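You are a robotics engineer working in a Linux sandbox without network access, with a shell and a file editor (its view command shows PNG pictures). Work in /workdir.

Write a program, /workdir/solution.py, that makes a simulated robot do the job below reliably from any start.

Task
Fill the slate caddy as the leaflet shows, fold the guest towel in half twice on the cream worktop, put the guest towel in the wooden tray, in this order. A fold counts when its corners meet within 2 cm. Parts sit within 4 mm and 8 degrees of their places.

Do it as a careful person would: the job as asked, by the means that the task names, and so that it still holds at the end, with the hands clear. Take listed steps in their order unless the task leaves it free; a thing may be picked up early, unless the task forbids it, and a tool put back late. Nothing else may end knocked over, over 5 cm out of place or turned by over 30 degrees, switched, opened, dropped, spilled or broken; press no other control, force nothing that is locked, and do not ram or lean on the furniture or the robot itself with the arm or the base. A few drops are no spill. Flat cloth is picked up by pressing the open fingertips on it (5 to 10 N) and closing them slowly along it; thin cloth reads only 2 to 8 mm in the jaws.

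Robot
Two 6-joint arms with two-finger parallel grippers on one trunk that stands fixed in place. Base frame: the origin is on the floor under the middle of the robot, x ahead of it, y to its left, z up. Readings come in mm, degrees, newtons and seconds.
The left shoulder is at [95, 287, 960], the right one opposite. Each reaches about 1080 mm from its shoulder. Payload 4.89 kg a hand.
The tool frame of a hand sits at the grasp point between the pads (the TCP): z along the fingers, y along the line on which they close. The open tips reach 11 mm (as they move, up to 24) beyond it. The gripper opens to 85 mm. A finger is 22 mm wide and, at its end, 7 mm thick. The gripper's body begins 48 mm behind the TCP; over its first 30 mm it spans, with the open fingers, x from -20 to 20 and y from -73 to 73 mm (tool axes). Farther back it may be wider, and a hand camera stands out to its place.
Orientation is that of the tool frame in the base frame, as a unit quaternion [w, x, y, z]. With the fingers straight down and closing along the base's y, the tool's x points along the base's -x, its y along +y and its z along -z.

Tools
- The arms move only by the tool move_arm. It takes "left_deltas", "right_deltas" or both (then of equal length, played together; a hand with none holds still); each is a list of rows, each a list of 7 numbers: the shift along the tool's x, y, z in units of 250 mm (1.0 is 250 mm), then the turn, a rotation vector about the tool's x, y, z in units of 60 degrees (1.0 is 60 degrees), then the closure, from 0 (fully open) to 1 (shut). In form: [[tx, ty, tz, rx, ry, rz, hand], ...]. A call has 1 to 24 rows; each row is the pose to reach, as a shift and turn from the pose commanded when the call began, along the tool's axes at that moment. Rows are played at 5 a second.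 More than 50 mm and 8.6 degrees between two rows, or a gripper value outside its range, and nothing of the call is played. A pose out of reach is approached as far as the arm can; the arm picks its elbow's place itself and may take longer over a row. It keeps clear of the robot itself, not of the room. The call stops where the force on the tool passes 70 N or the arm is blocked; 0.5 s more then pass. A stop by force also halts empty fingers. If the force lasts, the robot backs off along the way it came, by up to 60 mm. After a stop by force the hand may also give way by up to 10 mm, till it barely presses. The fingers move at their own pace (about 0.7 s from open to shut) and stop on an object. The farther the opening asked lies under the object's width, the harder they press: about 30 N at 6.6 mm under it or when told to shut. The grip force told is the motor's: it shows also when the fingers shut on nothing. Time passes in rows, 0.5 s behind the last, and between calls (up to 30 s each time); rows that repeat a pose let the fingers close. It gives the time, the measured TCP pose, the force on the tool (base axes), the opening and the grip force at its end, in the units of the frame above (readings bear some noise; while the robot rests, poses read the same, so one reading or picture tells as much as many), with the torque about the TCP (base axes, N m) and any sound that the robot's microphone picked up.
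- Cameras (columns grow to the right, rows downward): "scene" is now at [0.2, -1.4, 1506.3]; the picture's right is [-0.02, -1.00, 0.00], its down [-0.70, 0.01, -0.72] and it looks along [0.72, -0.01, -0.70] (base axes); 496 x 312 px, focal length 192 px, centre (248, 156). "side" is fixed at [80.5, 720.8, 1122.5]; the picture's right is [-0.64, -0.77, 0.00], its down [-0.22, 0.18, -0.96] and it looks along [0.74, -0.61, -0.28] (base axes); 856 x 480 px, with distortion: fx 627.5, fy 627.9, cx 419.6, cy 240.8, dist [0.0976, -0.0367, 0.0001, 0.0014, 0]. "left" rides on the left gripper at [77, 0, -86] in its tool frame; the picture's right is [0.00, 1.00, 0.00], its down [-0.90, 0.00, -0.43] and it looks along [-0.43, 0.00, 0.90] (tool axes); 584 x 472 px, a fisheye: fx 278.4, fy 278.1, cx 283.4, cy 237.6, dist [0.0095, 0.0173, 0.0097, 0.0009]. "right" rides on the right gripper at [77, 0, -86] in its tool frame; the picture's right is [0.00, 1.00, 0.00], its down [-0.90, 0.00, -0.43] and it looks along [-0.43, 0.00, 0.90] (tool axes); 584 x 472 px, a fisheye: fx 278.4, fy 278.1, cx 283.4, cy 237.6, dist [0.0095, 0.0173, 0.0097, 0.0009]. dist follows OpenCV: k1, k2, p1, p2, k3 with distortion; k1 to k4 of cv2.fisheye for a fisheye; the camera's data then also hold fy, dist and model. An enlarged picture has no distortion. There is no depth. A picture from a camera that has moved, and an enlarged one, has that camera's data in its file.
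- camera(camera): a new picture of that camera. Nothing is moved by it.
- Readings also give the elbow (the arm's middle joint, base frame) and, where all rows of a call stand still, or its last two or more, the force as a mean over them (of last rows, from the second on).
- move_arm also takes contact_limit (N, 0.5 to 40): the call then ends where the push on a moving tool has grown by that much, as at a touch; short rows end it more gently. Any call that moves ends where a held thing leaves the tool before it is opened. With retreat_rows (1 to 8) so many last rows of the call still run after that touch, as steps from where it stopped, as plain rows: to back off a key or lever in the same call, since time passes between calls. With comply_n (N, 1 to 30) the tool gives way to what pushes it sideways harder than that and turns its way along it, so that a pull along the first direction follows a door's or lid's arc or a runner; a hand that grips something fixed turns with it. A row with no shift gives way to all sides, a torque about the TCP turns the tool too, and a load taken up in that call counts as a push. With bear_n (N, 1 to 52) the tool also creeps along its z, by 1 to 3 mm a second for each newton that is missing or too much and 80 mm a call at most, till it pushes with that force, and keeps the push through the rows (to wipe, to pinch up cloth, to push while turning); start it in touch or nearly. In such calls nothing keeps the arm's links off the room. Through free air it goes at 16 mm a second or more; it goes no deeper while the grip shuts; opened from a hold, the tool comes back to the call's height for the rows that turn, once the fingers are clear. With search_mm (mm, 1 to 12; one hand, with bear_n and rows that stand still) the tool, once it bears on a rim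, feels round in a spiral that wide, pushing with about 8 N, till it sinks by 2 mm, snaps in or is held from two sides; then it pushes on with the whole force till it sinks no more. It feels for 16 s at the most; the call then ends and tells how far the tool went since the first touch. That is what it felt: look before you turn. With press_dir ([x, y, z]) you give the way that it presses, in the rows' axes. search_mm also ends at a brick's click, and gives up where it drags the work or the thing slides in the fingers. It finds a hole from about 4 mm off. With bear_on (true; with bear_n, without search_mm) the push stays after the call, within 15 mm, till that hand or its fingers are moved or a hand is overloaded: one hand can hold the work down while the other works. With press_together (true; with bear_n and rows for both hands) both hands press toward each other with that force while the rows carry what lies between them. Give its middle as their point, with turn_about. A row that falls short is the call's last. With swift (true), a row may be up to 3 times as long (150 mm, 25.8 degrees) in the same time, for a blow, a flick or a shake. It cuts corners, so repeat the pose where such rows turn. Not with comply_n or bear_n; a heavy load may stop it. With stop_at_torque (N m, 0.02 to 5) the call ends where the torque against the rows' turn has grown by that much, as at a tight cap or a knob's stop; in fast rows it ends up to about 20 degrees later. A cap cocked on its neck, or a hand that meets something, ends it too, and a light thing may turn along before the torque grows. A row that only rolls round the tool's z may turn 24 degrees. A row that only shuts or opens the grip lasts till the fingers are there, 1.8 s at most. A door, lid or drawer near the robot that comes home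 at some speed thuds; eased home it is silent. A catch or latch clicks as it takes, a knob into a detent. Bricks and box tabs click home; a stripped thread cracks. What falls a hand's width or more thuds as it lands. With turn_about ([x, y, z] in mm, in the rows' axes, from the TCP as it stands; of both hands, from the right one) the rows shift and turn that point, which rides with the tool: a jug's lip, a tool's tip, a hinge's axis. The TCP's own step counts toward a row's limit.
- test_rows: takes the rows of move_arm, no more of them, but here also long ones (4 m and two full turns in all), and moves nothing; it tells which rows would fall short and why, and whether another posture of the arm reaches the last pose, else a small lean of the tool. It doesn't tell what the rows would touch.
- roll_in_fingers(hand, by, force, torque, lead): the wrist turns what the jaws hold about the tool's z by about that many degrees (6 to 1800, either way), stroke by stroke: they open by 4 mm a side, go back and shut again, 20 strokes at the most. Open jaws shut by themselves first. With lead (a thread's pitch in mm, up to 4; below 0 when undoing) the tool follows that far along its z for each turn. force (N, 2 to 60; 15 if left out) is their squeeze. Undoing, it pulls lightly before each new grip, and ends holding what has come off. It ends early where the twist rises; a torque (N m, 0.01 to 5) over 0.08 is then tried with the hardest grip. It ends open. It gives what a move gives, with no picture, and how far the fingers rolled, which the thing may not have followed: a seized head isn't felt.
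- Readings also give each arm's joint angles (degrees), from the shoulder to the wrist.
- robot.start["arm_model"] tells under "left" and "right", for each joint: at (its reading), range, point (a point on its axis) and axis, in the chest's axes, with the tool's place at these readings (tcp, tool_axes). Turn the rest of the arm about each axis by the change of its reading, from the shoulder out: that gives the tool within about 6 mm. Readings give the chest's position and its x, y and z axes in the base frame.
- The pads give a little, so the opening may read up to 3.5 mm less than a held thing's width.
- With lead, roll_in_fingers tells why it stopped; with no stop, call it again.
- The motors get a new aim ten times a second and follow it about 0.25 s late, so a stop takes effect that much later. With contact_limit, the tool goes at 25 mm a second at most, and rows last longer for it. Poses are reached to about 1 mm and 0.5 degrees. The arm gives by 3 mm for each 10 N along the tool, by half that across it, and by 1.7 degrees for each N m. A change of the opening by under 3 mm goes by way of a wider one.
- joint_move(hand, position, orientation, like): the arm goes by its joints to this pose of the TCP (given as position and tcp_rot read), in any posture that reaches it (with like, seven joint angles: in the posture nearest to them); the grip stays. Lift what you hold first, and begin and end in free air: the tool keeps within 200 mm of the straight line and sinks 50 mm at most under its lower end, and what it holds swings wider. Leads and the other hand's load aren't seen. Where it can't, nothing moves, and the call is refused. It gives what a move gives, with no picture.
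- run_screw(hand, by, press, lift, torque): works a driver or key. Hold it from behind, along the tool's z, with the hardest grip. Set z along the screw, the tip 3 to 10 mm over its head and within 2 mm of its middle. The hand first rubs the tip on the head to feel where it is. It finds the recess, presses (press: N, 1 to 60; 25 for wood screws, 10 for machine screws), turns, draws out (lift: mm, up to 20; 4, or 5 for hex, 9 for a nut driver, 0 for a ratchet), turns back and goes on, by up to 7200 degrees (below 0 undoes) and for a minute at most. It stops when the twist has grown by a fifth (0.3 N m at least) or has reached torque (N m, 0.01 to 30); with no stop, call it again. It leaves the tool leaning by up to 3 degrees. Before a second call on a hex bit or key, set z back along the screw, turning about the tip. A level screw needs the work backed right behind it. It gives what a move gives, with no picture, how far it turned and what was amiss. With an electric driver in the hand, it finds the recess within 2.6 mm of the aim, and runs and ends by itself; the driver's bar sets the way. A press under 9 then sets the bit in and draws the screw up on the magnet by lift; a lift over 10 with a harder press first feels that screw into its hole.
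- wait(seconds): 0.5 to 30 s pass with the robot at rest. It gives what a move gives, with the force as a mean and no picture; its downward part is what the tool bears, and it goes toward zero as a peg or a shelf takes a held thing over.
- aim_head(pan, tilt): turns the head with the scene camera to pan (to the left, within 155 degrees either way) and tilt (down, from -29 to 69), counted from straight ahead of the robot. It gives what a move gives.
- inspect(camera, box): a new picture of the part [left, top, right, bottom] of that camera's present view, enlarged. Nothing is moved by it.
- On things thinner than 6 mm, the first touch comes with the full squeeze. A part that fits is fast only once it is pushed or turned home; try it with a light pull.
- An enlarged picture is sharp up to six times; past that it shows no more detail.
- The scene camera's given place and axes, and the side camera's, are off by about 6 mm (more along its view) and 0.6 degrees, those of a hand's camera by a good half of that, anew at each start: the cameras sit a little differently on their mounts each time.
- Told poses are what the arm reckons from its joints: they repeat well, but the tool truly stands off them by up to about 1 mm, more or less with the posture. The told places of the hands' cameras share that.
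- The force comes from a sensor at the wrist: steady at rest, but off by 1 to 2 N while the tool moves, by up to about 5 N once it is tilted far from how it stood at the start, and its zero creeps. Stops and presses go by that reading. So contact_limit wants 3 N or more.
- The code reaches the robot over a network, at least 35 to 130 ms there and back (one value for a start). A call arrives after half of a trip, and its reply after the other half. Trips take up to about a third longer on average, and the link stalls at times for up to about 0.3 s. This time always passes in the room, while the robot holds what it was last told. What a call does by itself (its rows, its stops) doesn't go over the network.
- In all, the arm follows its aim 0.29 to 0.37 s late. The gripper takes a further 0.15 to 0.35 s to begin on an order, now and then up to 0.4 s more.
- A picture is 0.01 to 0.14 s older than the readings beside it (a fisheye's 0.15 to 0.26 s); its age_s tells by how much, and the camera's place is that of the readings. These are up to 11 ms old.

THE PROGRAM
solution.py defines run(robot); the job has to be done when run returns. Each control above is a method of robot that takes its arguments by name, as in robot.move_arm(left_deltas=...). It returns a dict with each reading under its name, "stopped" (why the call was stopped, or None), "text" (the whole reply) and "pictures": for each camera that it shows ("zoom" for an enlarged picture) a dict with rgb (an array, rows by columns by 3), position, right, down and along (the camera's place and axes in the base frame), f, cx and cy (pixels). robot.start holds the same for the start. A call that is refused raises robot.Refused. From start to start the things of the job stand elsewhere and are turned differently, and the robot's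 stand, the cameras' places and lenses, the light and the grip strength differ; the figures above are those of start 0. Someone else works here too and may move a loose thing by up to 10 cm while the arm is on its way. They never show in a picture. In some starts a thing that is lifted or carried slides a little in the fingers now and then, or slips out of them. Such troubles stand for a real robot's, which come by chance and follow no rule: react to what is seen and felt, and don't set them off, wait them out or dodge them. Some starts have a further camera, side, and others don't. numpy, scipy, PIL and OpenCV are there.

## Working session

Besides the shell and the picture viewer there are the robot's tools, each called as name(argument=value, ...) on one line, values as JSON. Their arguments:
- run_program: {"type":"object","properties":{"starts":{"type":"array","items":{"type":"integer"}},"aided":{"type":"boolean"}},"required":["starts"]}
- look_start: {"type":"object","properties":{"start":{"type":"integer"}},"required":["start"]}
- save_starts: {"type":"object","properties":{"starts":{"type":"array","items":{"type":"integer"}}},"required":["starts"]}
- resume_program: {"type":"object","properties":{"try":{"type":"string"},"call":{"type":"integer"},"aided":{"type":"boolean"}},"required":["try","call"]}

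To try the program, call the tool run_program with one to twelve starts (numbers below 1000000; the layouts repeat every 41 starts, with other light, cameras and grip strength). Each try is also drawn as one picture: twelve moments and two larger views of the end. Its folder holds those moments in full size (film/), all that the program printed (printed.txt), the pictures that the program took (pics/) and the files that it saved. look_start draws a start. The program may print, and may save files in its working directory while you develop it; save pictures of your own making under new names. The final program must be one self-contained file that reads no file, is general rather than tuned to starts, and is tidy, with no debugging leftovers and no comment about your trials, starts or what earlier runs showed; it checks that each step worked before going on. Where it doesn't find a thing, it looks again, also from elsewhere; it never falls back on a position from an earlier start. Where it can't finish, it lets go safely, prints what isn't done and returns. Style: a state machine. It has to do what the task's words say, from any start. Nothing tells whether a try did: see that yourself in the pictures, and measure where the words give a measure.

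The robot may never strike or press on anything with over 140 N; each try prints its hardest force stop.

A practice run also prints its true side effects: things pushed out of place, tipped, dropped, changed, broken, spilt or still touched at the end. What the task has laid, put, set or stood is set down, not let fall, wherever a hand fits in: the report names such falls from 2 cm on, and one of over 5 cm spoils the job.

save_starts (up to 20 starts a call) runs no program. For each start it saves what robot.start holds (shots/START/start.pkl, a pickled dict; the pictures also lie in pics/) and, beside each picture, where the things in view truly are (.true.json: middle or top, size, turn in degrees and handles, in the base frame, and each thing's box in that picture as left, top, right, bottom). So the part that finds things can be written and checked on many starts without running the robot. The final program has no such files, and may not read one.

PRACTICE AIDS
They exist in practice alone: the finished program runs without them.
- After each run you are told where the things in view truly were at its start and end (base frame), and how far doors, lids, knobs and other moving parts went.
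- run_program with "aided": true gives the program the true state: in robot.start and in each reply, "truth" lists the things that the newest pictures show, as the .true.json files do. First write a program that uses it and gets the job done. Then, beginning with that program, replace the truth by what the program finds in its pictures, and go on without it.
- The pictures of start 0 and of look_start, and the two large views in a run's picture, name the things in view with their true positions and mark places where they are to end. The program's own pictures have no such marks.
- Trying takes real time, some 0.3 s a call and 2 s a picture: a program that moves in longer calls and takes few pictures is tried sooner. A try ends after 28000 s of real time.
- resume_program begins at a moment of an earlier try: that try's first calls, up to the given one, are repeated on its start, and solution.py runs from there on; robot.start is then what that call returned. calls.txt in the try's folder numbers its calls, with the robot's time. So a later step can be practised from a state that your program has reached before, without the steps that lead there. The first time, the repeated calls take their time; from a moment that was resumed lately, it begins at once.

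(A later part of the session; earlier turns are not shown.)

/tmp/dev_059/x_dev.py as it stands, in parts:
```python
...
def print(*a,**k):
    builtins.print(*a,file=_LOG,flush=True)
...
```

```bash
cd /workdir; cat dev/g_caddy.py
```

```text
# ----------------------------------------------------------------------------
# States: surveying the worktop and filling the caddy
# ----------------------------------------------------------------------------

PARK = {"left": Pose([300, 740, 1060], 50), "right": Pose([330, -660, 1060], -30)}
READY = {"left": Pose([540, 300, 1060]), "right": Pose([540, -300, 1060])}
FILLER = "left"


class Scene:
    """What is known of the things, and the means to learn more and to move."""

    def __init__(self, robot):
        self.robot, self.arms = robot, Arms(robot)
        self.eyes = Eyes(robot, self.arms)
        self.caddy, self.tray, self.leaflet, self.worktop = Caddy(), Tray(), Leaflet(), Worktop()
        self.parts = [Thing("dental kit", (18, 30, 85), 0.5), Thing("soap", (24, 46, 60), 1.5),
                      *map(Bottle, ("shower gel", "lotion", "conditioner", "shampoo"))]
        self.seated = []
        self.cloth = np.zeros((1, 3))
        self.surveyed, self.folds, self.stowed = False, 0, False

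    def things(self, *but):
        """The rigid things whose places are known."""
        return [thing for thing in (self.caddy, self.tray, self.leaflet, *self.parts)
                if thing.p is not None and thing not in but]

    def seat(self, part):
        """Where the part's foot belongs."""
        return self.caddy.world(self.caddy.seat(self.parts.index(part)))

    def settle_seated(self):
        self.caddy.fill({self.parts.index(part): part for part in self.seated})
        for part in self.seated:
            part.p, part.R = self.seat(part), self.caddy.R

    def track_caddy(self, views):
        """Seeks the caddy in views that show most of it."""
        trust = track(views, self.caddy, self.things(*self.seated))
        self.settle_seated()
        note('track caddy',trust,S.err(self.caddy)) #dev
        return trust > SURE

    def follow_caddy(self, view):
        """Measures the caddy in a close view. Returns whether it is still about where it was."""
        before = self.caddy.p, self.caddy.R
        trust = follow([view], self.caddy, self.things(*self.seated), least=0.1)
        note(' caddy',trust,'moved',dist(before[0],self.caddy.p),S.err(self.caddy)) #dev
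        there = trust > (0.65 if dist(before[0], self.caddy.p) < 1.5 else 0.88)
        if not there:
            self.caddy.p, self.caddy.R = before
        self.settle_seated()
        return there

    def travel(self, goals, z=TRAVEL_Z, **options):
        """Moves hands to their goals over the tops of the things, and lets them come to rest."""
        ways = {}
        for hand, goal in goals.items():
            now = self.arms.aim[hand]
            ways[hand] = [within_reach(hand, pose.lifted(max(pose.p[2], z))) for pose in (now, goal)] + [goal]
        stopped = self.arms.move(ways, hold=2, **options)
        if stopped:
            raise Trouble(stopped)

    def park(self, *hands):
        """Takes the hands out of the head's view; one that slants first backs off the worktop and rights itself."""
        for hand in hands or HANDS:
            now = self.arms.aim[hand]
            if now.slant > 40:
                back = now.backed(45)
                way = [within_reach(hand, back.lifted(max(z, back.p[2]))) for z in (0, 880) if now.p[2] < 950]
                self.arms.move({hand: way + [READY[hand].but(gap=now.gap)]}, step=30)
        self.travel({hand: PARK[hand].but(gap=self.arms.aim[hand].gap) for hand in hands or HANDS}, z=1000)


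class Survey(Scene):
    def overlook(self):
        """Looks over the whole worktop with the head and finds the caddy and the tray again. Returns the view."""
        self.park()
        view = self.eyes.worktop()
        S.keep('stock',view) #dev
        track([view], self.tray, self.things())
        if not self.track_caddy([view]):
            self.look_around(self.caddy)
            self.settle_seated()
            self.park()
        return view

    def survey(self):
        """Finds the caddy and the tray with the head."""
        self.park()
        self.eyes.aim_head(pan=0, tilt=42)
        view = self.eyes.worktop()
        self.eyes.area = worktop_area(view)
        for thing in (self.caddy, self.tray):
            trust = find([view], thing, self.things())
            note('coarse',thing.name,trust,S.err(thing)) #dev
            if trust < 0.35:
                thing.p = None
                self.look_around(thing)
        return self.calibrate_hands

    def hand_views(self):
        """Yields what the hands' cameras show from one place after another."""
        for hand, x, y, yaw in (("left", 760, 480, 0), ("left", 760, 220, 0), ("right", 760, -60, 0),
                                ("right", 760, -360, 0), ("left", 800, 330, 70), ("left", 800, 400, -70)):
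            self.park(*(other for other in HANDS if other != hand))
            self.travel({hand: within_reach(hand, Pose([x, y, 1000], yaw))})
            yield self.eyes.hand(hand)

    def look_around(self, thing):
        """Seeks a thing with the hands' cameras."""
        for view in self.hand_views():
            before = thing.p, thing.R
            trust = find([view], thing, self.things())
            note('look_around',thing.name,trust,S.err(thing)); S.keep('around '+thing.name,view) #dev
            if trust > SURE:
                return
            thing.p, thing.R = before
        thing.p, thing.upset = None, not thing.large
        raise Trouble(f"the {thing.name} is nowhere to be seen")

    def calibrate_hands(self):
        """Learns how each hand's camera sits from several views of the caddy or the tray."""
        targets = {"left": self.caddy, "right": self.tray}
        views = {hand: [] for hand in HANDS}
        for dx, dy, z, yaw in ((-10, 0, 1000, 0), (-20, -30, 910, -80), (-10, 0, 930, 0), (-20, 30, 910, 80)):
            self.travel({hand: within_reach(hand, Pose(at(thing.middle[:2] + (dx, dy), z), yaw))
                         for hand, thing in targets.items()}, z=z)
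            for hand, thing in targets.items():
                views[hand].append(self.eyes.hand(hand))
                if len(views[hand]) == 1:
                    find(views[hand], thing, self.things())
        for hand, thing in targets.items():
            camera, slide = self.eyes.cameras[hand], slider(thing)

            def place(x):
                slide(x[:3])
                camera.error = x[3:]

            _, matches = fit([(view, thing) for view in views[hand]], place, [4, 4, 1] + [4] * 3 + [0.4] * 3,
                          (12, 7, 4, 2, 1.5, 1.5))
            note('cal',hand,camera.error,[m.support() for m in matches],S.err(thing)) #dev
            if min(match.support() for match in matches) < LIKELY:
                camera.error = np.zeros(6)
                return self.survey
        self.measure_front(views["left"][:1] + views["right"])
        return self.calibrate_head

    def measure_front(self, views):
        """Finds the worktop's front edge, which shows against the floor from above."""
        def support(x):
            self.worktop.put_front(x)
            return sum(Match(view, self.worktop, 1.5).support() for view in views)

        rough = max(np.arange(-25.0, 60.0, 1.5) + self.eyes.area[0, 0], key=support)
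        fit([(view, self.worktop) for view in views], lambda x: self.worktop.put_front(rough + x[0]), [3.0], (2, 1.5))
        self.eyes.area = np.array([[self.worktop.front, self.eyes.area[0, 1]], self.eyes.area[1]])
        note('front',self.worktop.front) #dev

    def calibrate_head(self):
        """Learns how the head's camera sits from what the hands have measured."""
        self.park()
        view, camera = self.eyes.worktop(), self.eyes.cameras["scene"]
        known = (self.caddy, self.tray)
        places = [(thing.p, thing.R) for thing in known]
        for thing in known:
            find([view], thing, [], thing.R[:, 0])
        seen = view.project(np.vstack([thing.world(thing.inside()) for thing in known]))
        for thing, place in zip(known, places):
            thing.p, thing.R = place
        points, spread = np.vstack([thing.world(thing.inside()) for thing in known]), np.repeat([7.0, 0.6], 3)

        def misfit(x):
            camera.error = x
            return np.r_[(view.project(points) - seen).ravel() / 4, x / spread]

        rough = least_squares(misfit, np.zeros(6)).x
        _, matches = fit([(view, thing) for thing in (*known, self.worktop)],
                      lambda x: setattr(camera, "error", rough + x), spread, (6, 4, 2, 1.5, 1.5))
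        note('cal head',camera.error,[m.support() for m in matches]) #dev
        if min(match.support() for match in matches[:2]) < LIKELY:
            camera.error = np.zeros(6)
            return self.survey
        self.read_leaflet(view)
        self.note_parts(view)
        self.surveyed = True
        return self.choose_part

    def read_leaflet(self, view):
        """Puts the bottles in the order that the leaflet's strip shows, counted from the slots."""
        if find([view], self.leaflet, self.things()) < 0.4:
            self.look_around(self.leaflet)
        close = self.eyes.zoom(self.leaflet.world(self.leaflet.on_sheet(-60, 80)), 420)
        track([close], self.leaflet, self.things())
        around = 7.5 * heading(np.arange(0, 360, 20))
        rings = [self.leaflet.world(self.leaflet.on_sheet(y + around[0], 50.5 + around[1])) for y in Leaflet.RINGS]
        tints = [unit(close.sample(close.project(points), close.tints)[:, :2].mean(axis=0)) for points in rings]
        self.parts[2:] = max(permutations(self.parts[2:]), key=lambda order: sum(
            unit(TINTS[part.name]) @ tint for part, tint in zip(order, tints)))
        note('leaflet',S.err(self.leaflet),[p.name for p in self.parts[2:]],[unit(TINTS[p.name])@t for p,t in zip(self.parts[2:],tints)]) #dev

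    def note_parts(self, view):
        """Updates the places of the cloth and of the parts that are not in the caddy; the pale soap comes last."""
        for pixels in patches(view.coloured("towel") & view.work_area)[:1]:
            self.cloth = view.on_level(pixels[::20], TABLE_Z + 15)
        for part in sorted(self.parts, key=lambda part: part.name == "soap"):
            if part not in self.seated:
                trust = track([view], part, self.things())
                note(' part',part.name,trust,S.err(part)) #dev
                if trust < LIKELY:
                    part.p = None


class Filling(Survey):
    RIM = 20.0
    grip = axes = drag = obstacle = None
    margin, drags = 2.0, 0

    @property
    def part(self):
        """The part whose turn it is, unless another one has to be moved out of its way."""
        return self.obstacle or next((part for part in self.parts if part not in self.seated), None)

    def take_stock(self):
        self.note_parts(self.overlook())
        return self.choose_part

    def choose_part(self):
        if self.part is None:
            return self.check_caddy
        if self.part.p is None:
            self.look_around(self.part)
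        return self.inspect_part if self.part.upset else self.pick_part

    def inspect_part(self):
        """Measures a part that may have fallen onto something from two sides."""
        part, views = self.part, []
        for yaw in (-50, 50):
            above = at(part.middle, 905)
            self.travel({FILLER: within_reach(FILLER, Pose(above, outward(FILLER, above) + yaw))}, z=905)
            views.append(self.eyes.hand(FILLER))
            S.keep('inspect '+part.name,views[-1]) #dev
        trust = find(views, part, self.things())
        note('inspect',trust,S.err(part),'tilt',np.degrees(np.arccos(part.R[2,2])),'z',part.middle[2]) #dev
        if trust < LIKELY:
            self.look_around(part)
            return self.inspect_part
        if part is not self.obstacle and dist(part.p, self.seat(part)) < 3.5 and part.R[2, 2] > 0.995 and trust > SURE:
            self.seated.append(part)
            self.settle_seated()
            return self.choose_part
        for view in views:
            part.find_top(view)
        return self.pick_part

    def room_at(self, points):
        """How far these points are from the other things, the cloth, the worktop's edges and the end of the reach."""
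        (front, _), (_, left) = self.eyes.area
        return np.min([thing.room(points) - 0.3 * min(thing.size[2], 85) for thing in self.things(self.part)]
                      + [cdist(points, self.cloth).min(axis=1) - 20, points[:, 0] - front, left - points[:, 1],
                         900 - np.linalg.norm((points - ARM_BASE[FILLER])[:, :2], axis=1)], axis=0)

    def free_spots(self):
        """A few spots on the bare worktop, in easy reach and far from the things."""
        spots = np.mgrid[self.eyes.area[0, 0]:860:15, 0:self.eyes.area[1, 1]:15, TABLE_Z:TABLE_Z + 1].reshape(3, -1).T
        room, chosen = self.room_at(spots), []
        for k in np.argsort(0.05 * np.abs(spots[:, 0] - 740) - np.minimum(room, 85)):
            if len(chosen) < 3 and room[k] > 30 and all(dist(spots[k], spot) > 90 for spot in chosen):
                chosen.append(spots[k])
        return chosen

    def seat_places(self):
        return [] if self.obstacle else like_places(self.part, self.seat(self.part), self.caddy.R)

    def spare_places(self):
        """Yields the places where the part can stand till it is taken anew, then those where it can lie."""
        part, spots = self.part, self.free_spots()
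        for stances, yaws in ((part.stances()[:1], range(0, 180, 30)), (part.stances()[1:], (130, 160, 200, 230))):
            turns = [(spot, spin(outward(FILLER, spot) + yaw) @ stance @ spin(twist))
                     for spot in spots for yaw in yaws for stance in stances for twist in (0, 180)]
            yield [(part.foot_at_rest(spot, R), R) for spot, R in turns]

    def plan(self):
        """Chooses a grip that takes the part to its seat or to a spare place, else a drag. Returns the hand's pose."""
        part, others = self.part, self.things(self.part)
        plan = plan_grip(FILLER, part, self.seat_places(), others, self.margin, centred=True)
        for goals in () if plan else self.spare_places():
            plan = plan or plan_grip(FILLER, part, goals, others, self.margin, centred=False)
            note('via spot',bool(plan)) #dev
        self.grip, pose = plan or (None, None)
        loose = [other for other in others
                 if other in self.parts and other not in self.seated and other.room(part.middle) < 110]
        if self.grip is None and (self.drags < 3 or not loose):
            pose, self.drag = plan_drag(FILLER, part, others, self.room_at)
        if pose is None:
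            self.drags = 0
            self.obstacle = None if self.obstacle else min(loose, key=lambda other: other.room(part.middle), default=None)
            raise Trouble(f"there is no way to take the {part.name}")
        note('plan',part.name,'grip' if self.grip else 'drag','lean',pose.lean,'yaw',pose.yaw) #dev
        return pose

    def keep_plan(self, pose):
        """The hand's pose near this one with the chosen grip where the part is now; None if it has no room there."""
        part = self.part
        places = [place for place in like_places(part, part.p, part.R)
                  if np.abs(self.grip.hand_pose(FILLER, *place).R - pose.R).max() < 0.3]
        _, place = best_place(FILLER, self.grip, places, self.things(part), self.margin - 1)
        return place and self.grip.hand_pose(FILLER, *place)

    def hover(self):
        """Brings the hand over the part till a picture from there shows it in place. Returns the pose to grip it."""
        part, pose = self.part, self.plan()
        for _ in range(4):
            self.travel({FILLER: pose.moved(UP * HOVER)})
            view, planned = self.eyes.hand(FILLER), pose
            trust = track([view], part, self.things())
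            note('hover',trust,S.err(part)); S.keep('hover '+part.name,view,trust<0.85 or not part.standing) #dev
            if trust < LIKELY:
                break
            part.find_top(view)
            pose = (self.grip and self.keep_plan(planned)) or self.plan()
            if dist(pose.p, planned.p) < 10 and abs(pose.yaw - planned.yaw) < 35:
                return pose
        part.p = None
        return None

    def pick_part(self):
        arms, pose = self.arms, self.hover()
        if pose is None:
            return self.take_stock
        if self.grip is None:
            return self.drag_part(pose)
        arms.move({FILLER: [pose.moved(UP * 70), pose.moved(UP * (58 if self.part.standing else 40))]})
        if arms.move({FILLER: pose}, contact_limit=4):
            note('pick touched',arms.aim[FILLER].p-pose.p,S.err(self.part)) #dev
            arms.move({FILLER: pose.moved(UP * HOVER)})
            self.margin, self.part.upset = min(self.margin + 3, 8), True
            return self.take_stock
        self.margin, self.drags = 2.0, 0
        arms.move({FILLER: pose.but(gap=0)})
        note('closed',arms.width(FILLER),arms.readings['left_force'],'off',arms.aim[FILLER].p-pose.p,S.err(self.part)) #dev
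        if not self.holding():
            arms.move({FILLER: pose})
            arms.move({FILLER: pose.moved(UP * HOVER)})
            return self.recover_part
        self.grip.note_marks(self.part, self.eyes.hand(FILLER), arms.measured(FILLER))
        stopped = arms.move({FILLER: [pose.but(gap=0).moved(UP * rise) for rise in (8, HOVER)]}, step=30, hold=1)
        return self.carry_part if self.holding() and not stopped else self.recover_part

    def drag_part(self, pose):
        """Presses the fingertips on the part and draws it a little way; a bottle rolls half as far."""
        arms, part = self.arms, self.part
        arms.move({FILLER: [pose.moved(UP * 70), pose.moved(UP * 25)]})
        if arms.move({FILLER: pose.moved(UP * -8)}, contact_limit=3):
            now = arms.aim[FILLER]
            arms.move({FILLER: now.moved(self.drag)}, rows=5, hold=2, bear_n=4, press_dir=(now.R.T @ -UP).tolist())
            part.p = part.p + self.drag * (0.5 if isinstance(part, Bottle) else 1.0)
        S.snap(); note('dragged',self.drag,S.err(part)) #dev
        arms.move({FILLER: [arms.aim[FILLER].moved(UP * rise) for rise in (10, 60)]}, step=20)
        self.drags += 1
        return self.pick_part

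    def holding(self):
        return -5 < self.arms.width(FILLER) - self.grip.width < 2.5

    def carried_to(self, p, R):
        return self.grip.hand_pose(FILLER, p, R).but(gap=0)

    def over_seat(self, height):
        return self.carried_to(self.seat(self.part) + UP * height, self.caddy.R @ self.axes)

    def height_over_seat(self):
        self.grip.carry(self.part, self.arms.measured(FILLER))
        return self.part.p[2] - self.seat(self.part)[2]

    def carry_part(self):
        """Takes the held part over its seat, if the grip allows it to go in."""
        _, place = best_place(FILLER, self.grip, self.seat_places(), self.things(self.part))
        if place is None or not self.grip.centred:
            return self.set_part_down
        self.axes = self.caddy.R.T @ place[1]
        self.travel({FILLER: within_reach(FILLER, self.over_seat(100))})
        return self.insert_part

    def check_grip(self, view, touched=False):
        """Measures how the part lies between the fingers; one that has slid or touched may also have swung."""
        part, grip, pose = self.part, self.grip, self.arms.measured(FILLER)
        if not touched:
            grip.follow_slide(view, pose)
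        p, R = grip.p, grip.R
        ways = np.array([np.cross([0, 1, 0], R[:, 2]), [0, 1, 0], R[:, 2]])
        twist = 0.001 if isinstance(part, Bottle) else 5.0

        def place(x):
            swing = turn([0, x[3], 0])
            grip.p, grip.R = swing @ (p + x[:3] @ ways), swing @ R @ spin(x[4])
            grip.carry(part, pose)

        def attempt(swing):
            spread = (2.0, 0.3, 0.001 if touched else 0.6, swing, twist)
            x, (match,) = refit([(view, part)], place, spread, self.things())
            return match.snugness() + 2 * match.support(), match.support(), x

        merit, support, x = attempt(0.001)
        if touched or grip.slid > 1.5:
            swung = attempt(6.0)
            if abs(swung[2][3]) > 3 and swung[0] > merit + 0.1:
                merit, support, x = swung
        place(x)
        note(' in hand',x,support,'slid',grip.slid,'err',S.err(part)) #dev
        return support > 0.5 and grip.slid < 11

    def line_up(self, touched=False):
        """Measures the caddy and the held part. Returns the state that deals with what is amiss, or None."""
        if not self.holding():
            return self.recover_part
        self.grip.carry(self.part, self.arms.measured(FILLER))
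        view = self.eyes.hand(FILLER)
        S.keep('insert '+self.part.name,view,True) #dev
        if not self.check_grip(view, touched):
            return self.set_part_down
        return None if self.follow_caddy(view) else self.seek_caddy

    def seek_caddy(self):
        """Takes the held part out of the head's view and finds the caddy again."""
        (front, _), (_, left) = self.eyes.area
        now = self.arms.aim[FILLER]
        aside = Pose([front + 90, min(left - 70, 620), TRAVEL_Z], 0, (0, 0), now.gap)
        self.travel({FILLER: aside})
        self.grip.carry(self.part, self.arms.measured(FILLER))
        view = self.eyes.worktop()
        S.keep('seek caddy',view) #dev
        if not self.holding():
            return self.recover_part
        return self.carry_part if self.track_caddy([view]) else self.set_part_down

    def insert_part(self):
        """Lines the part up by eye and lowers it; if it lands on the rim, it goes in corner first."""
        for height in (self.RIM + 14, self.RIM + 3):
            remedy = self.line_up()
            if remedy:
                return remedy
            self.arms.move({FILLER: self.over_seat(height)}, step=25, hold=2)
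        height = self.lower_part()
        for _ in range(2):
            if abs(height - self.RIM) > 6:
                break
            self.grip.p = self.grip.p + self.grip.R[:, 2] * (self.RIM - 0.3 - height)
            self.arms.move({FILLER: self.arms.aim[FILLER].moved(UP * 4)}, hold=2)
            remedy = self.line_up(touched=True)
            if remedy:
                return remedy
            self.tip_in()
            height = self.lower_part()
        return self.release_part if height < 7 or not self.holding() else self.set_part_down

    def lower_part(self):
        """Lowers the part, slowly past the rim, till it touches. Returns its height over the seat."""
        heights = [*np.arange(self.height_over_seat() - 1, self.RIM - 5, -1)[-12:], -7]
        self.arms.play({FILLER: [self.over_seat(height) for height in heights]}, contact_limit=4)
        self.height_over_seat(); note('down',self.part.p-self.seat(self.part),self.arms.readings['left_force'],S.err(self.part)) #dev
        return self.height_over_seat()

    def tip_in(self):
        """Tilts the part so that a corner of its foot dips in, draws that corner against the walls and rights it."""
        part, caddy = self.part, self.caddy
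        inset, push = np.array([3.5, 2.5]), np.array([3.0, 1.6])

        def held(signs, slope, shift, height):
            corner = at(signs * part.size[:2] / (2.8 if isinstance(part, Bottle) else 2), 0)
            tilt = turn(np.degrees(slope) * np.cross(UP, at(signs / part.size[:2], 0)))
            foot = at(signs * shift, self.RIM + height) + corner - tilt @ corner
            return self.carried_to(self.seat(part) + caddy.R @ foot, caddy.R @ tilt @ self.axes)

        steps = ((3.5, -inset, 3), (3.5, -inset, -2.5), (3.5, push, -2.5), (0, push - 0.4, -2.5))
        ways = [(signs, [held(signs, *step) for step in steps]) for signs in np.array(list(product((-1, 1), repeat=2)))]
        signs, way = max(ways, key=lambda choice: room_for(FILLER, choice[1][2], self.things(part))
                         if reachable(FILLER, *choice[1], spare=2.0) else -np.inf)
        if reachable(FILLER, *way, spare=2.0):
            stopped = self.arms.move({FILLER: way}, rows=4, hold=1, contact_limit=12)
            S.snap(); note('tip in',signs,bool(stopped),self.arms.readings['left_force'],S.err(caddy)) #dev
            caddy.p = caddy.p + caddy.R @ at(signs * (push - 0.6), 0) * (not stopped)
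            self.settle_seated()

    def let_go(self):
        pose = self.arms.aim[FILLER].but(gap=min(self.grip.width + 14, FULL_OPENING))
        self.arms.move({FILLER: pose})
        self.arms.move({FILLER: pose.moved(UP * 45)}, step=30)
        self.arms.move({FILLER: within_reach(FILLER, pose.moved(UP * HOVER))}, hold=2)

    def is_seated(self, view, part):
        """Whether the view shows the part upright in its seat."""
        seat, R = self.seat(part), self.caddy.R

        def place(x):
            part.p, part.R = seat + x[:3], turn([x[3], x[4], 0]) @ R

        x, matches = refit([(view, part)], place, (0.5, 0.5, 3.0, 1.0, 1.0), self.things())
        note(' seated?',part.name,x,matches[0].support(),matches[0].share_in_view,likeness(view,part,self.things()),S.err(part)) #dev
        return (matches[0].support() > (0.83 if part.name == "soap" else LIKELY)
                and likeness(view, part, self.things()) > 0.25 and np.linalg.norm(x[:3]) < 4.5 and np.hypot(*x[3:]) < 6)

    def confirm(self, part):
        """Looks at a seated part from close above, and strikes it off if it does not sit right."""
        view = self.eyes.hand(FILLER)
        S.keep('seated '+part.name,view,False) #dev
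        self.follow_caddy(view)
        if not self.is_seated(view, part):
            self.seated.remove(part)
            part.upset = True
        self.settle_seated()
        return part in self.seated

    def release_part(self):
        part = self.part
        self.let_go()
        self.seated.append(part)
        self.settle_seated()
        return self.choose_part if self.confirm(part) else self.take_stock

    def set_part_down(self):
        """Stands the part on a free spot or, failing that, lays it there, to take it anew."""
        part = self.part
        choices = (best_place(FILLER, self.grip, places, self.things(part))[1] for places in self.spare_places())
        p, R = next((place for place in choices if place), (None, None))
        if p is None:
            raise Trouble(f"there is no way to put the {part.name} down")
        self.travel({FILLER: self.carried_to(p + UP * 60, R)})
        if not self.holding():
            return self.recover_part
        view = self.eyes.hand(FILLER)
        S.keep('set down',view) #dev
        self.check_grip(view)
        self.arms.move({FILLER: self.carried_to(p + UP * 35, R)})
        self.arms.move({FILLER: self.carried_to(p - UP * 10, R)}, contact_limit=4)
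        self.grip.carry(part, self.arms.measured(FILLER)); S.snap(); note('set down',part.p-p,S.err(part)) #dev
        part.p, part.R, part.upset, self.obstacle = p, R, False, None
        self.let_go()
        return self.take_stock

    def recover_part(self):
        """Goes on after a mishap: with the part if it is still held, else by looking for it."""
        self.arms.wait(1.0)
        now = self.arms.aim[FILLER]
        note('RECOVER',self.arms.width(FILLER),self.part and S.err(self.part)) #dev
        self.arms.move({FILLER: within_reach(FILLER, now.lifted(max(now.p[2], 880)))}, step=25)
        if self.grip and self.holding() and now.gap == 0:
            return self.carry_part
        self.part.upset = True
        return self.take_stock

    def check_caddy(self):
        """Checks each part with the head and, where that leaves a doubt, with the hand's camera."""
        view = self.overlook()
        for part in self.parts:
            good = self.is_seated(view, part)
            self.settle_seated()
            if not good:
                above = at(self.seat(part), 885)
                self.travel({FILLER: within_reach(FILLER, Pose(above, outward(FILLER, above)))})
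                if not self.confirm(part):
                    return self.take_stock
        return None if self.stowed else self.examine_towel
```

```bash
cd /workdir; head -70 runs/065_start112/calls.txt | cut -c1-200; ls runs/065_start112
```

```text
1 4.1 s move_arm
2 5.2 s aim_head
3 5.2 s camera
4 5.3 s inspect
5 5.3 s inspect
6 5.4 s inspect
7 10.9 s move_arm
8 10.9 s camera
9 11.3 s camera
10 15.3 s move_arm
11 15.3 s camera
12 15.4 s camera
13 19.1 s move_arm
14 19.2 s camera
15 19.3 s camera
16 23.0 s move_arm
17 23.0 s camera
18 23.1 s camera
19 28.4 s move_arm
20 28.5 s inspect
21 28.5 s inspect
22 28.6 s inspect
23 29.3 s inspect
24 38.2 s wait
25 39.1 s move_arm
26 40.8 s move_arm
27 40.9 s inspect
28 40.9 s inspect
29 41.0 s inspect
30 59.8 s move_arm
31 59.8 s camera
32 64.1 s move_arm
33 64.2 s camera
34 98.4 s move_arm
35 98.5 s camera
36 99.7 s move_arm
37 102.7 s move_arm
38 104.5 s move_arm
39 104.6 s camera
40 106.3 s move_arm
41 109.6 s move_arm
42 109.7 s camera
43 110.7 s move_arm
44 113.1 s move_arm
45 114.3 s move_arm
46 115.5 s move_arm
47 116.7 s move_arm
48 121.0 s move_arm
49 121.2 s inspect
50 121.2 s inspect
51 121.3 s inspect
52 127.5 s move_arm
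53 127.6 s camera
54 128.8 s move_arm
55 131.8 s move_arm
56 133.3 s move_arm
57 133.4 s camera
58 135.1 s move_arm
59 138.2 s move_arm
60 138.2 s camera
61 140.0 s move_arm
62 140.1 s camera
63 141.5 s move_arm
64 143.4 s move_arm
65 144.7 s move_arm
66 144.8 s camera
67 149.0 s move_arm
68 151.0 s move_arm
69 152.4 s move_arm
70 153.5 s move_arm
calls.txt
film
film.png
pics
printed.txt
solution.py
```

```bash
cd /workdir; ls runs/065_start112/pics | sed -n 34,80p | tr '\n' ' '; python3 - <<'E'
from PIL import Image
import glob
d='runs/065_start112/pics/'
names=['024_zoom','025_zoom','026_zoom','037_left','039_left']
ims=[Image.open(d+n+'.png').convert('RGB') for n in names]
print([i.size for i in ims])
H=480
ims=[i.resize((int(i.width*H/i.height),H)) for i in ims]
W=max(sum(i.width for i in ims[:3]),sum(i.width for i in ims[3:]))
m=Image.new('RGB',(W,2*H))
x=0
for i in ims[:3]: m.paste(i,(x,0)); x+=i.width
x=0
for i in ims[3:]: m.paste(i,(x,H)); x+=i.width
m.save('out/m.png'); print(m.size)
E
```

```text
024_zoom.png 025_zoom.json 025_zoom.png 026_zoom.json 026_zoom.png 027_zoom.json 027_zoom.png 032_zoom.json 032_zoom.png 033_zoom.json 033_zoom.png 034_zoom.json 034_zoom.png 037_left.json 037_left.png 039_left.json 039_left.png 042_left.json 042_left.png 047_left.json 047_left.png 050_left.json 050_left.png 059_zoom.json 059_zoom.png 060_zoom.json 060_zoom.png 061_zoom.json 061_zoom.png 064_left.json 064_left.png 068_left.json 068_left.png 072_left.json 072_left.png 074_left.json 074_left.png 079_left.json 079_left.png 086_left.json 086_left.png 088_left.json 088_left.png 093_left.json 093_left.png 097_left.json 097_left.png [(496, 312), (496, 312), (496, 312), (584, 472), (584, 472)]
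(2289, 960)
```

```bash
cd /workdir; cat dev/f_grip.py; cat dev/d_find.py
```

```text
# ----------------------------------------------------------------------------
# Choosing how to hold a part
# ----------------------------------------------------------------------------

HOVER = 85.0
TRAVEL_Z = 925.0
DRAG = 30.0


def hand_points(pose):
    """Points on the outside of the fingers, the gripper's body and its camera."""
    half, tip = pose.gap / 2, tip_length(pose.gap)
    points = [(a * wide, side * (half + b * thick), tip - back)
              for back, wide, thick in ((0, 11, 7), (13, 11, 8), (26, 11, 10), (37, 11, 17), (45, 14, 25), (54, 14, 32))
              for a in (-1, 0, 1) for b in (0, 0.5, 1) for side in (-1, 1)]
    points += [(x, y * wide, z) for x in (-18, 18) for y in np.linspace(-1, 1, 7)
               for z, wide in ((-48, half + 33), (-65, half / 2 + 50), (-88, 67))]
    points += [(*(42 * heading(angle)), z) for angle in range(0, 360, 30) for z in (-90, -130, -170)]
    points += [CAMERA_ON_HAND + (x, y, z) for x in (-20, 0, 20) for y in (-20, 0, 20) for z in (-20, 8)]
    return np.array(points) @ pose.R.T + pose.p


def room_for(hand, pose, things):
    """The least distance from the hand and the wrist to these things."""
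    points, (middles, radii) = hand_points(pose), limbs(hand, pose)
    points, radii = np.vstack([points, middles[-30:]]), np.r_[np.zeros(len(points)), radii[-30:] + 12]
    return min((thing.room(points) - radii).min() for thing in things)


class Grip:
    """How a part lies in the hand: its foot p and its axes R in the tool's frame.

    The TCP is so high up the part and so far aside of its axis; flat means that the pads lie on its wide faces.
    """

    def __init__(self, part, height, aside, pitch, flat):
        self.R = (spin(90 * flat) @ turn([0, pitch, 0]) @ FINGERS_DOWN).T
        self.p = -self.R @ spin(90 * flat) @ (np.sign(pitch) * aside, 0, height)
        self.width, self.centred = part.size[0 if flat else 1], part.R[2, 2] > 0.9999 and not flat
        self.slid, self.side, self.first_marks = 0.0, None, None

    def hand_pose(self, hand, p, R):
        """The pose at which the hand holds the part with its foot at p and with the axes R."""
        tool = R @ self.R.T
        pose = Pose.from_matrix(p - tool @ self.p, tool, min(self.width + 17, FULL_OPENING))
        return pose.but(yaw=unwound(hand, pose.p, pose.yaw))

    def carry(self, part, pose):
        part.p, part.R = pose.p + pose.R @ self.p, pose.R @ self.R

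    def marks(self, view, pose, slid):
        """How the brightness changes up the side of the part that faces the hand's camera, had it slid so far."""
        points = pose.p + (self.side - slid * self.R[:, 2]) @ pose.R.T
        return unit(np.diff(np.log(view.sample(view.project(points)).sum(axis=2) + 30), axis=1).ravel())

    def note_marks(self, part, view, pose):
        facing = unit(at(self.R[0], 0))
        depth = 0.9 * part.RADIUS if isinstance(part, Bottle) else np.abs(facing) @ part.size / 2
        aside, height = np.mgrid[-0.3 * self.width:0.3 * self.width:0.7, 20:part.size[2] - 4:0.7][..., None]
        self.side = self.p + (depth * facing + aside * self.R[1] + height * UP) @ self.R.T
        self.first_marks = self.marks(view, pose, 0.0)

    def follow_slide(self, view, pose):
        """Finds how far the part's print has slid along the fingers since it was gripped."""
        score, slid = max((self.first_marks @ self.marks(view, pose, slid), slid) for slid in np.arange(-3, 20, 0.25))
        note("  marks",score,slid) #dev
        if score > 0.6 and abs(slid - self.slid) > 1.6:
            self.p, self.slid = self.p - (slid - self.slid) * self.R[:, 2], slid


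def like_places(part, p, R):
    """The places (foot and axes) at which the part looks as it does at this one."""
    if not isinstance(part, Bottle):
        return [(p, R), (p, R @ spin(180))]
    twists = range(0, 360, 15) if R[2, 2] > 0.99 else bearing(R[2]) + np.array([0, 180])
    return [(p, R @ spin(twist)) for twist in twists]


def best_place(hand, grip, places, things, margin=2.0):
    """Of these places for the part, the one at which the hand is most at ease: (cost, place)."""
    best = (np.inf, None)
    for place in places:
        pose = grip.hand_pose(hand, *place)
        cost = pose.slant / 8 + (abs(pose.yaw - outward(hand, pose.p)) / 100) ** 2
        way = [pose.moved(UP * rise) for rise in (0, 15, 35, HOVER)]
        if (cost < best[0] and abs(pose.R[2, 1]) < 0.6 and pose.slant < 66 and reachable(hand, *way)
                and hand_points(pose)[:, 2].min() > TABLE_Z + 4):
            room = min(room_for(hand, step, things) for step in way[:3])
            cost += max(0.0, 9 - room) ** 2 / 8
            if room > margin and cost < best[0]:
                best = (cost, place)
    return best


def grips(part):
    """The grips to try, each after the least that it costs."""
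    sides = (False,) if isinstance(part, Bottle) else (False, True)
    if part.standing:
        heights = {min(part.size[2] - 8, 56.0): 0.0, min(part.size[2] - 16, 48.0): 0.5}
        return [(abs(pitch) / 8, extra, Grip(part, height, 0.0, pitch, flat))
                for pitch in sorted(range(-65, 66, 5), key=abs) for height, extra in heights.items() for flat in sides]
    aside = 30.5 - part.half_thickness
    return [(0.0, abs(off) / 12, Grip(part, part.size[2] / 2 + 9 * heading(pitch)[0] + off, aside, pitch, flat))
            for pitch in range(-145, 146, 10) for off in (0, 9, -9) for flat in sides if abs(pitch) > 20]


def plan_grip(hand, part, goals, things, margin, centred):
    """The best grip that takes the part to one of the goals, with the hand's pose to take it; or None."""
    best, lowest = None, np.inf
    for least, extra, grip in grips(part):
        if least + extra < lowest and (grip.centred or not centred):
            here, place = best_place(hand, grip, like_places(part, part.p, part.R), things, margin)
            there = best_place(hand, grip, goals, things)[0] if here + extra < lowest else np.inf
            if here + there + extra < lowest:
                best, lowest = (grip, grip.hand_pose(hand, *place)), here + there + extra
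    return best


def plan_drag(hand, part, things, room_at):
    """The hand's pose on top of a part that cannot be gripped, and the shift that draws the part into the open."""
    hull = part.world(np.mgrid[-0.5:0.51:1, -0.5:0.51:1, 0:1.1:0.25].reshape(3, -1).T * part.size)
    ways = sorted((at(heading(angle), 0) for angle in range(0, 360, 15)),
                  key=lambda way: -sum(room_at(hull + step * way).min() for step in (8, 24, 48)))
    spot = part.world(UP * min(part.size[2] / 2, 33.0))
    top = spot + UP * (part.half_thickness + tip_length(20))
    yaws = [unwound(hand, top, bearing(part.R[:, 2]) + 90 + off + flip)
            for off in (0, 25, -25, 50, -50) for flip in (0, 180)]
    for way, yaw in product(ways[:6], [yaw for yaw in yaws if abs(yaw - outward(hand, top)) < 140]):
        pose = within_reach(hand, Pose(top - 7 * way, yaw, gap=20), spare=20.0)
        steps = [pose, pose.moved(DRAG * way), pose.moved(UP * HOVER)]
        if reachable(hand, *steps, spare=0.0) and min(room_for(hand, step, things) for step in steps) > 2:
            return pose, DRAG * way
    return None, None


# ----------------------------------------------------------------------------
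# Finding things
# ----------------------------------------------------------------------------

SURE, LIKELY = 0.78, 0.6

# The tilts, and the heights over the worktop, from which a part that may have fallen onto something is sought.
PERCHES = ((0, 26), (0, 8), (25, 5), (-25, 5))


def grown(mask, pixels):
    disc = cv2.getStructuringElement(cv2.MORPH_ELLIPSE, (2 * abs(pixels) + 1,) * 2)
    return (cv2.dilate if pixels > 0 else cv2.erode)(mask.astype(np.uint8), disc) > 0


def patches(mask, join=2):
    """The pixels (column, row) of each patch in a mask, the largest first."""
    labels, count = ndimage.label(grown(mask, join))
    sizes = np.bincount(labels[mask], minlength=count + 1)
    return [np.argwhere((labels == k) & mask)[:, ::-1] for k in np.argsort(-sizes)[:12] if k and sizes[k]]


def covered(view, things, margin=3):
    """The pixels within the outlines of these things."""
    mask = np.zeros(view.rgb.shape[:2], np.uint8)
    for thing in things:
        outline = view.project(thing.world(thing.edges(thing.own(view.origin))[:, :3]))
        cv2.fillConvexPoly(mask, cv2.convexHull(np.clip(outline, -2000, 4000).astype(np.int32)), 1)
    return grown(mask, margin)


def hints(view, thing, others):
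    """Patches of pixels that hint at the thing's place: its colour or, for the soap, corners on the bare worktop."""
    known = [other for other in others if other is not thing and other.p is not None]
    colour = view.coloured(thing.name) & view.work_area
    if thing.name != "soap":
        colour &= ~covered(view, [other for other in known if TINTS[other.name] == TINTS[thing.name]])
        return patches(grown(grown(colour, -1), 1), join=3 if thing.large else 5)[:8]
    on_caddy = covered(view, [other for other in known if isinstance(other, Caddy)], -3) & thing.upset
    field = view.edge_field * (grown(grown(colour, 1), -3) & ~covered(view, known))[..., None]
    strength = np.linalg.norm(field, axis=2, keepdims=True)
    radius = 14 / view.grain(view.on_level(view.middle, TABLE_Z + 40))
    corners = (cv2.GaussianBlur(strength ** 2, (0, 0), radius)
               - np.linalg.norm(cv2.GaussianBlur(field * strength, (0, 0), radius), axis=2))
    peaks = np.argwhere((corners == ndimage.maximum_filter(corners, int(3 * radius))) & (corners > 0.01))
    peaks = sorted(peaks, key=lambda peak: -corners[tuple(peak)])[:8]
    return patches(grown(colour & on_caddy, -2))[:2] + [peak[None, ::-1] for peak in peaks]


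def search(view, field, colour, thing, spot, turns, lift, step):
    """Tries the thing at these orientations all round a spot. Returns the best (score, xy, axes) for each."""
    shifts = np.mgrid[-42:43:step, -42:43:step, 0:1].reshape(3, -1).T[:, None]
    guesses = []
    for R in turns:
        thing.rest(spot, R)
        thing.rest(2 * spot - thing.world(thing.inside()).mean(axis=0)[:2], R, lift)
        edges = thing.edges(thing.own(view.origin))
        edges = edges[::max(1, len(edges) // 50)]
        points = thing.world(edges[:, :3])
        ways, lengths = normals(view, points, edges[:, 3:] @ R.T)
        scores = np.sum(view.sample(view.project(points + shifts), field) * doubled(ways), axis=2) @ lengths
        filled = view.sample(view.project(thing.world(thing.inside()) + shifts), colour).mean(axis=1)
        scores *= np.minimum(filled + 0.2, 0.7) / (0.7 * lengths.sum())
        guesses.append((scores.max(), (thing.middle + shifts[scores.argmax(), 0])[:2], R))
    return sorted(guesses, key=lambda guess: -guess[0])


def likeness(view, thing, others):
    """How much of the thing's inside has its colour, counting what is in view and not under the towel."""
    points = thing.world(thing.inside())
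    pixels = view.project(points)
    open_to_view = view.shows(pixels) & ~hidden(view, points, thing, others)
    open_to_view &= view.sample(pixels, view.coloured("towel").astype(np.float32)) < 0.5
    colour = view.sample(pixels[open_to_view], view.coloured(thing.name).astype(np.float32))
    return float((colour.sum() + 0.5) / (len(colour) + 1))


def follow(views, thing, others, fitter=refit, least=0.15, free=False):
    """Fits the thing from where it is thought to be. Returns how well the views bear it out, up to 1.

    The mark is lowered where less than the share least of the thing is in view, or where it is sunk in another.
    A free thing may also rise and tilt.
    """
    twist = 1e-3 if isinstance(thing, Bottle) and thing.standing else 5.0
    spread = (5.0, 5.0, twist) + (5.0, 7.0, 7.0) * free
    _, matches = fitter([(view, thing) for view in views], slider(thing), spread, others=others)
    shares = np.array([match.share_in_view for match in matches])
    marks = [match.support() * min(1.0, 0.2 + likeness(match.view, thing, others) / 0.4) for match in matches]
    core = thing.world(np.vstack([thing.inside(), UP * thing.size[2] / 2]))
    sunk = not thing.large and any(other.room(core).min() < -2 for other in others if other is not thing)
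    return float(shares @ marks / max(shares.sum(), least)) * (0.5 if sunk else 1.0)


def orientations(thing, stance, spots):
    """The orientations to try; a large thing lies nearly along the spots of its colour."""
    if thing.large:
        _, sides, angle = cv2.minAreaRect(spots)
        angle += 90 * ((sides[1] > sides[0]) != (thing.size[1] > thing.size[0]))
        yaws = [angle + flip + off for flip in (0, 180) for off in np.arange(-6, 7, 1.5) if 100 < max(sides) < 500]
    elif isinstance(thing, Bottle):
        yaws = [0.0] if stance[2, 2] > 0.99 else np.arange(0, 360, 8)
    else:
        yaws = np.arange(0, 180, 7.5)
    return [spin(yaw) @ stance for yaw in yaws]


def guesses(view, thing, others, way, stances):
    """Likely places (xy, axes, lift) of the thing, a few for each hint; its x points roughly along way, if given."""
    colour = view.coloured(thing.name).astype(np.float32)
    clues = hints(view, thing, others)
    if thing.p is not None and view.shows(view.project(thing.middle)):
        clues.insert(0, view.project(thing.world(thing.inside())))
    for pixels in clues:
        found = []
        for stance, lift in stances:
            thing.rest((0, 0), stance, lift)
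            level = thing.world(thing.inside())[:, 2].mean()
            spots = view.on_level(pixels, level)[:, :2].astype(np.float32)
            spot = np.array(cv2.minAreaRect(spots)[0])
            grain = view.grain(at(spot, level))
            step = max(2.5, 1.5 * grain)
            field = cv2.GaussianBlur(view.edge_field, (0, 0), 0.3 * step / grain)
            turns = [R for R in orientations(thing, stance, spots) if way is None or R[:, 0] @ way > 0]
            best = search(view, field, colour, thing, spot, turns, lift, step)
            found += [(xy, R, lift) for score, xy, R in best[:12 if thing.large else 4] if score > 0.15]
        yield found


def find(views, thing, others, way=None):
    """Seeks the thing all over the views and leaves it at the best place. Returns how sure that is, up to 1."""
    best, sure = (0.0, thing.p, thing.R), 0.0
    for view, free in product(views, (False, True)[:1 + thing.upset]):
        if free and sure > 0.88:
            continue
        _, thing.p, thing.R = best
        stances = [(turn([0, tilt, 0]) @ stance, lift)
                   for tilt, lift in (PERCHES if free else [(0, 0)]) for stance in thing.stances()]
        for places in islice(guesses(view, thing, others, way, stances), 4 if free else None):
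            for place in places:
                thing.rest(*place)
                trust = follow(views, thing, others, fit, least=0.5, free=free)
                merit = trust * (1.0 if thing.standing or thing.upset else 0.85) - 0.06 * free
                if merit > best[0]:
                    best, sure = (merit, thing.p, thing.R), trust
            if sure > 0.85:
                break
    _, thing.p, thing.R = best
    return sure


def track(views, thing, others):
    """Fits the thing where it was or, if it is not there, seeks it. Returns how sure its place is."""
    before = thing.p, thing.R
    best = (follow(views, thing, others, least=0.4) if thing.p is not None else 0.0, thing.p, thing.R)
    if best[0] < (0.93 if thing.large else SURE):
        thing.p, thing.R = before
        trust = find(views, thing, others, thing.R[:, 0] if thing.large and thing.p is not None else None)
        if trust > best[0] + 0.02:
            best = (trust, thing.p, thing.R)
    thing.p, thing.R = best[1:] if best[0] >= LIKELY else before
    return best[0]


def worktop_area(view):
    """The corners of the part of the worktop that is within the work area."""
    grid = np.mgrid[500:1000:2, WORK_AREA[0, 1]:WORK_AREA[1, 1]:2, TABLE_Z:TABLE_Z + 1][..., 0].transpose(1, 2, 0)
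    pixels = view.project(grid)
    bare = view.shows(pixels) & (view.sample(pixels, view.coloured("worktop").astype(np.float32)) > 0.5)
    cells = patches(grown(grown(bare, -3), 3), join=0)
    if not cells or len(cells[0]) < 40000:
        raise Trouble("the worktop is not in view")
    x, y = grid[cells[0][:, 1], cells[0][:, 0], :2].T
    return np.array([[np.percentile(x, 1.5) - 5, y.min()], [WORK_AREA[1, 0], y.max()]])


def mosaic(pictures):
    """Joins enlarged pictures that were taken from one place."""
    scale = np.array([pictures[0]["f"] / picture["f"] for picture in pictures])
    corners = -scale[:, None] * [(picture["cx"], picture["cy"]) for picture in pictures]
    sizes = scale[:, None] * [picture["rgb"].shape[1::-1] for picture in pictures]
    low = corners.min(axis=0)
    size = np.floor((corners + sizes).max(axis=0) - low).astype(int)
    rgb = np.zeros((size[1], size[0], 3), np.uint8)
    for picture, k, corner in zip(pictures, scale, corners):
        shift = corner - low + (k - 1) / 2
        cv2.warpAffine(picture["rgb"], np.array([[k, 0, shift[0]], [0, k, shift[1]]]), tuple(size), rgb,
                       cv2.INTER_NEAREST if k == 1 and not np.any(shift % 1) else cv2.INTER_LINEAR, cv2.BORDER_TRANSPARENT)
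    return dict(pictures[0], rgb=rgb, cx=-low[0], cy=-low[1])


class Eyes:
    """Takes pictures as views."""

    def __init__(self, robot, arms):
        self.robot, self.arms = robot, arms
        self.cameras = {name: Camera() for name in ("scene", *HANDS)}
        self.wide, self.area = None, WORK_AREA

    def view(self, camera, picture):
        screens = [Limbs(hand, self.arms.measured(hand)) for hand in HANDS]
        return View(self.cameras[camera], picture, screens, self.area)

    def hand(self, hand):
        return self.view(hand, self.robot.camera(camera=hand)["pictures"][hand])

    def aim_head(self, pan, tilt):
        self.robot.aim_head(pan=pan, tilt=tilt)
        self.wide = self.view("scene", self.robot.camera(camera="scene")["pictures"]["scene"])

    def enlarge(self, middle, width):
        size = self.wide.size * min(1.0, max(width / self.wide.size[0], 1 / 6))
        low = np.clip(middle - size / 2, 0, self.wide.size - size).astype(int)
        box = [*low.tolist(), *(low + size.astype(int)).tolist()]
        return self.robot.inspect(camera="scene", box=box)["pictures"]["zoom"]

    def zoom(self, p, width):
        """The head's view of a place, so many mm wide."""
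        depth = (p - self.wide.origin) @ self.wide.axes[:, 2]
        return self.view("scene", self.enlarge(self.wide.project(p), width * self.wide.focal[0] / depth))

    def worktop(self):
        """The head's view of the whole work area."""
        width = 0.62 * self.wide.focal[0]
        right, left = (self.wide.project([700.0, y, TABLE_Z + 40]) for y in WORK_AREA[:, 1])
        row = self.wide.project([830.0, 0.0, TABLE_Z + 20])[1]
        columns = np.linspace(left[0] + width / 2, right[0] - width / 2, int((right[0] - left[0]) / (width - 4)) + 1)
        return self.view("scene", mosaic([self.enlarge(np.array([column, row]), width) for column in columns]))
```

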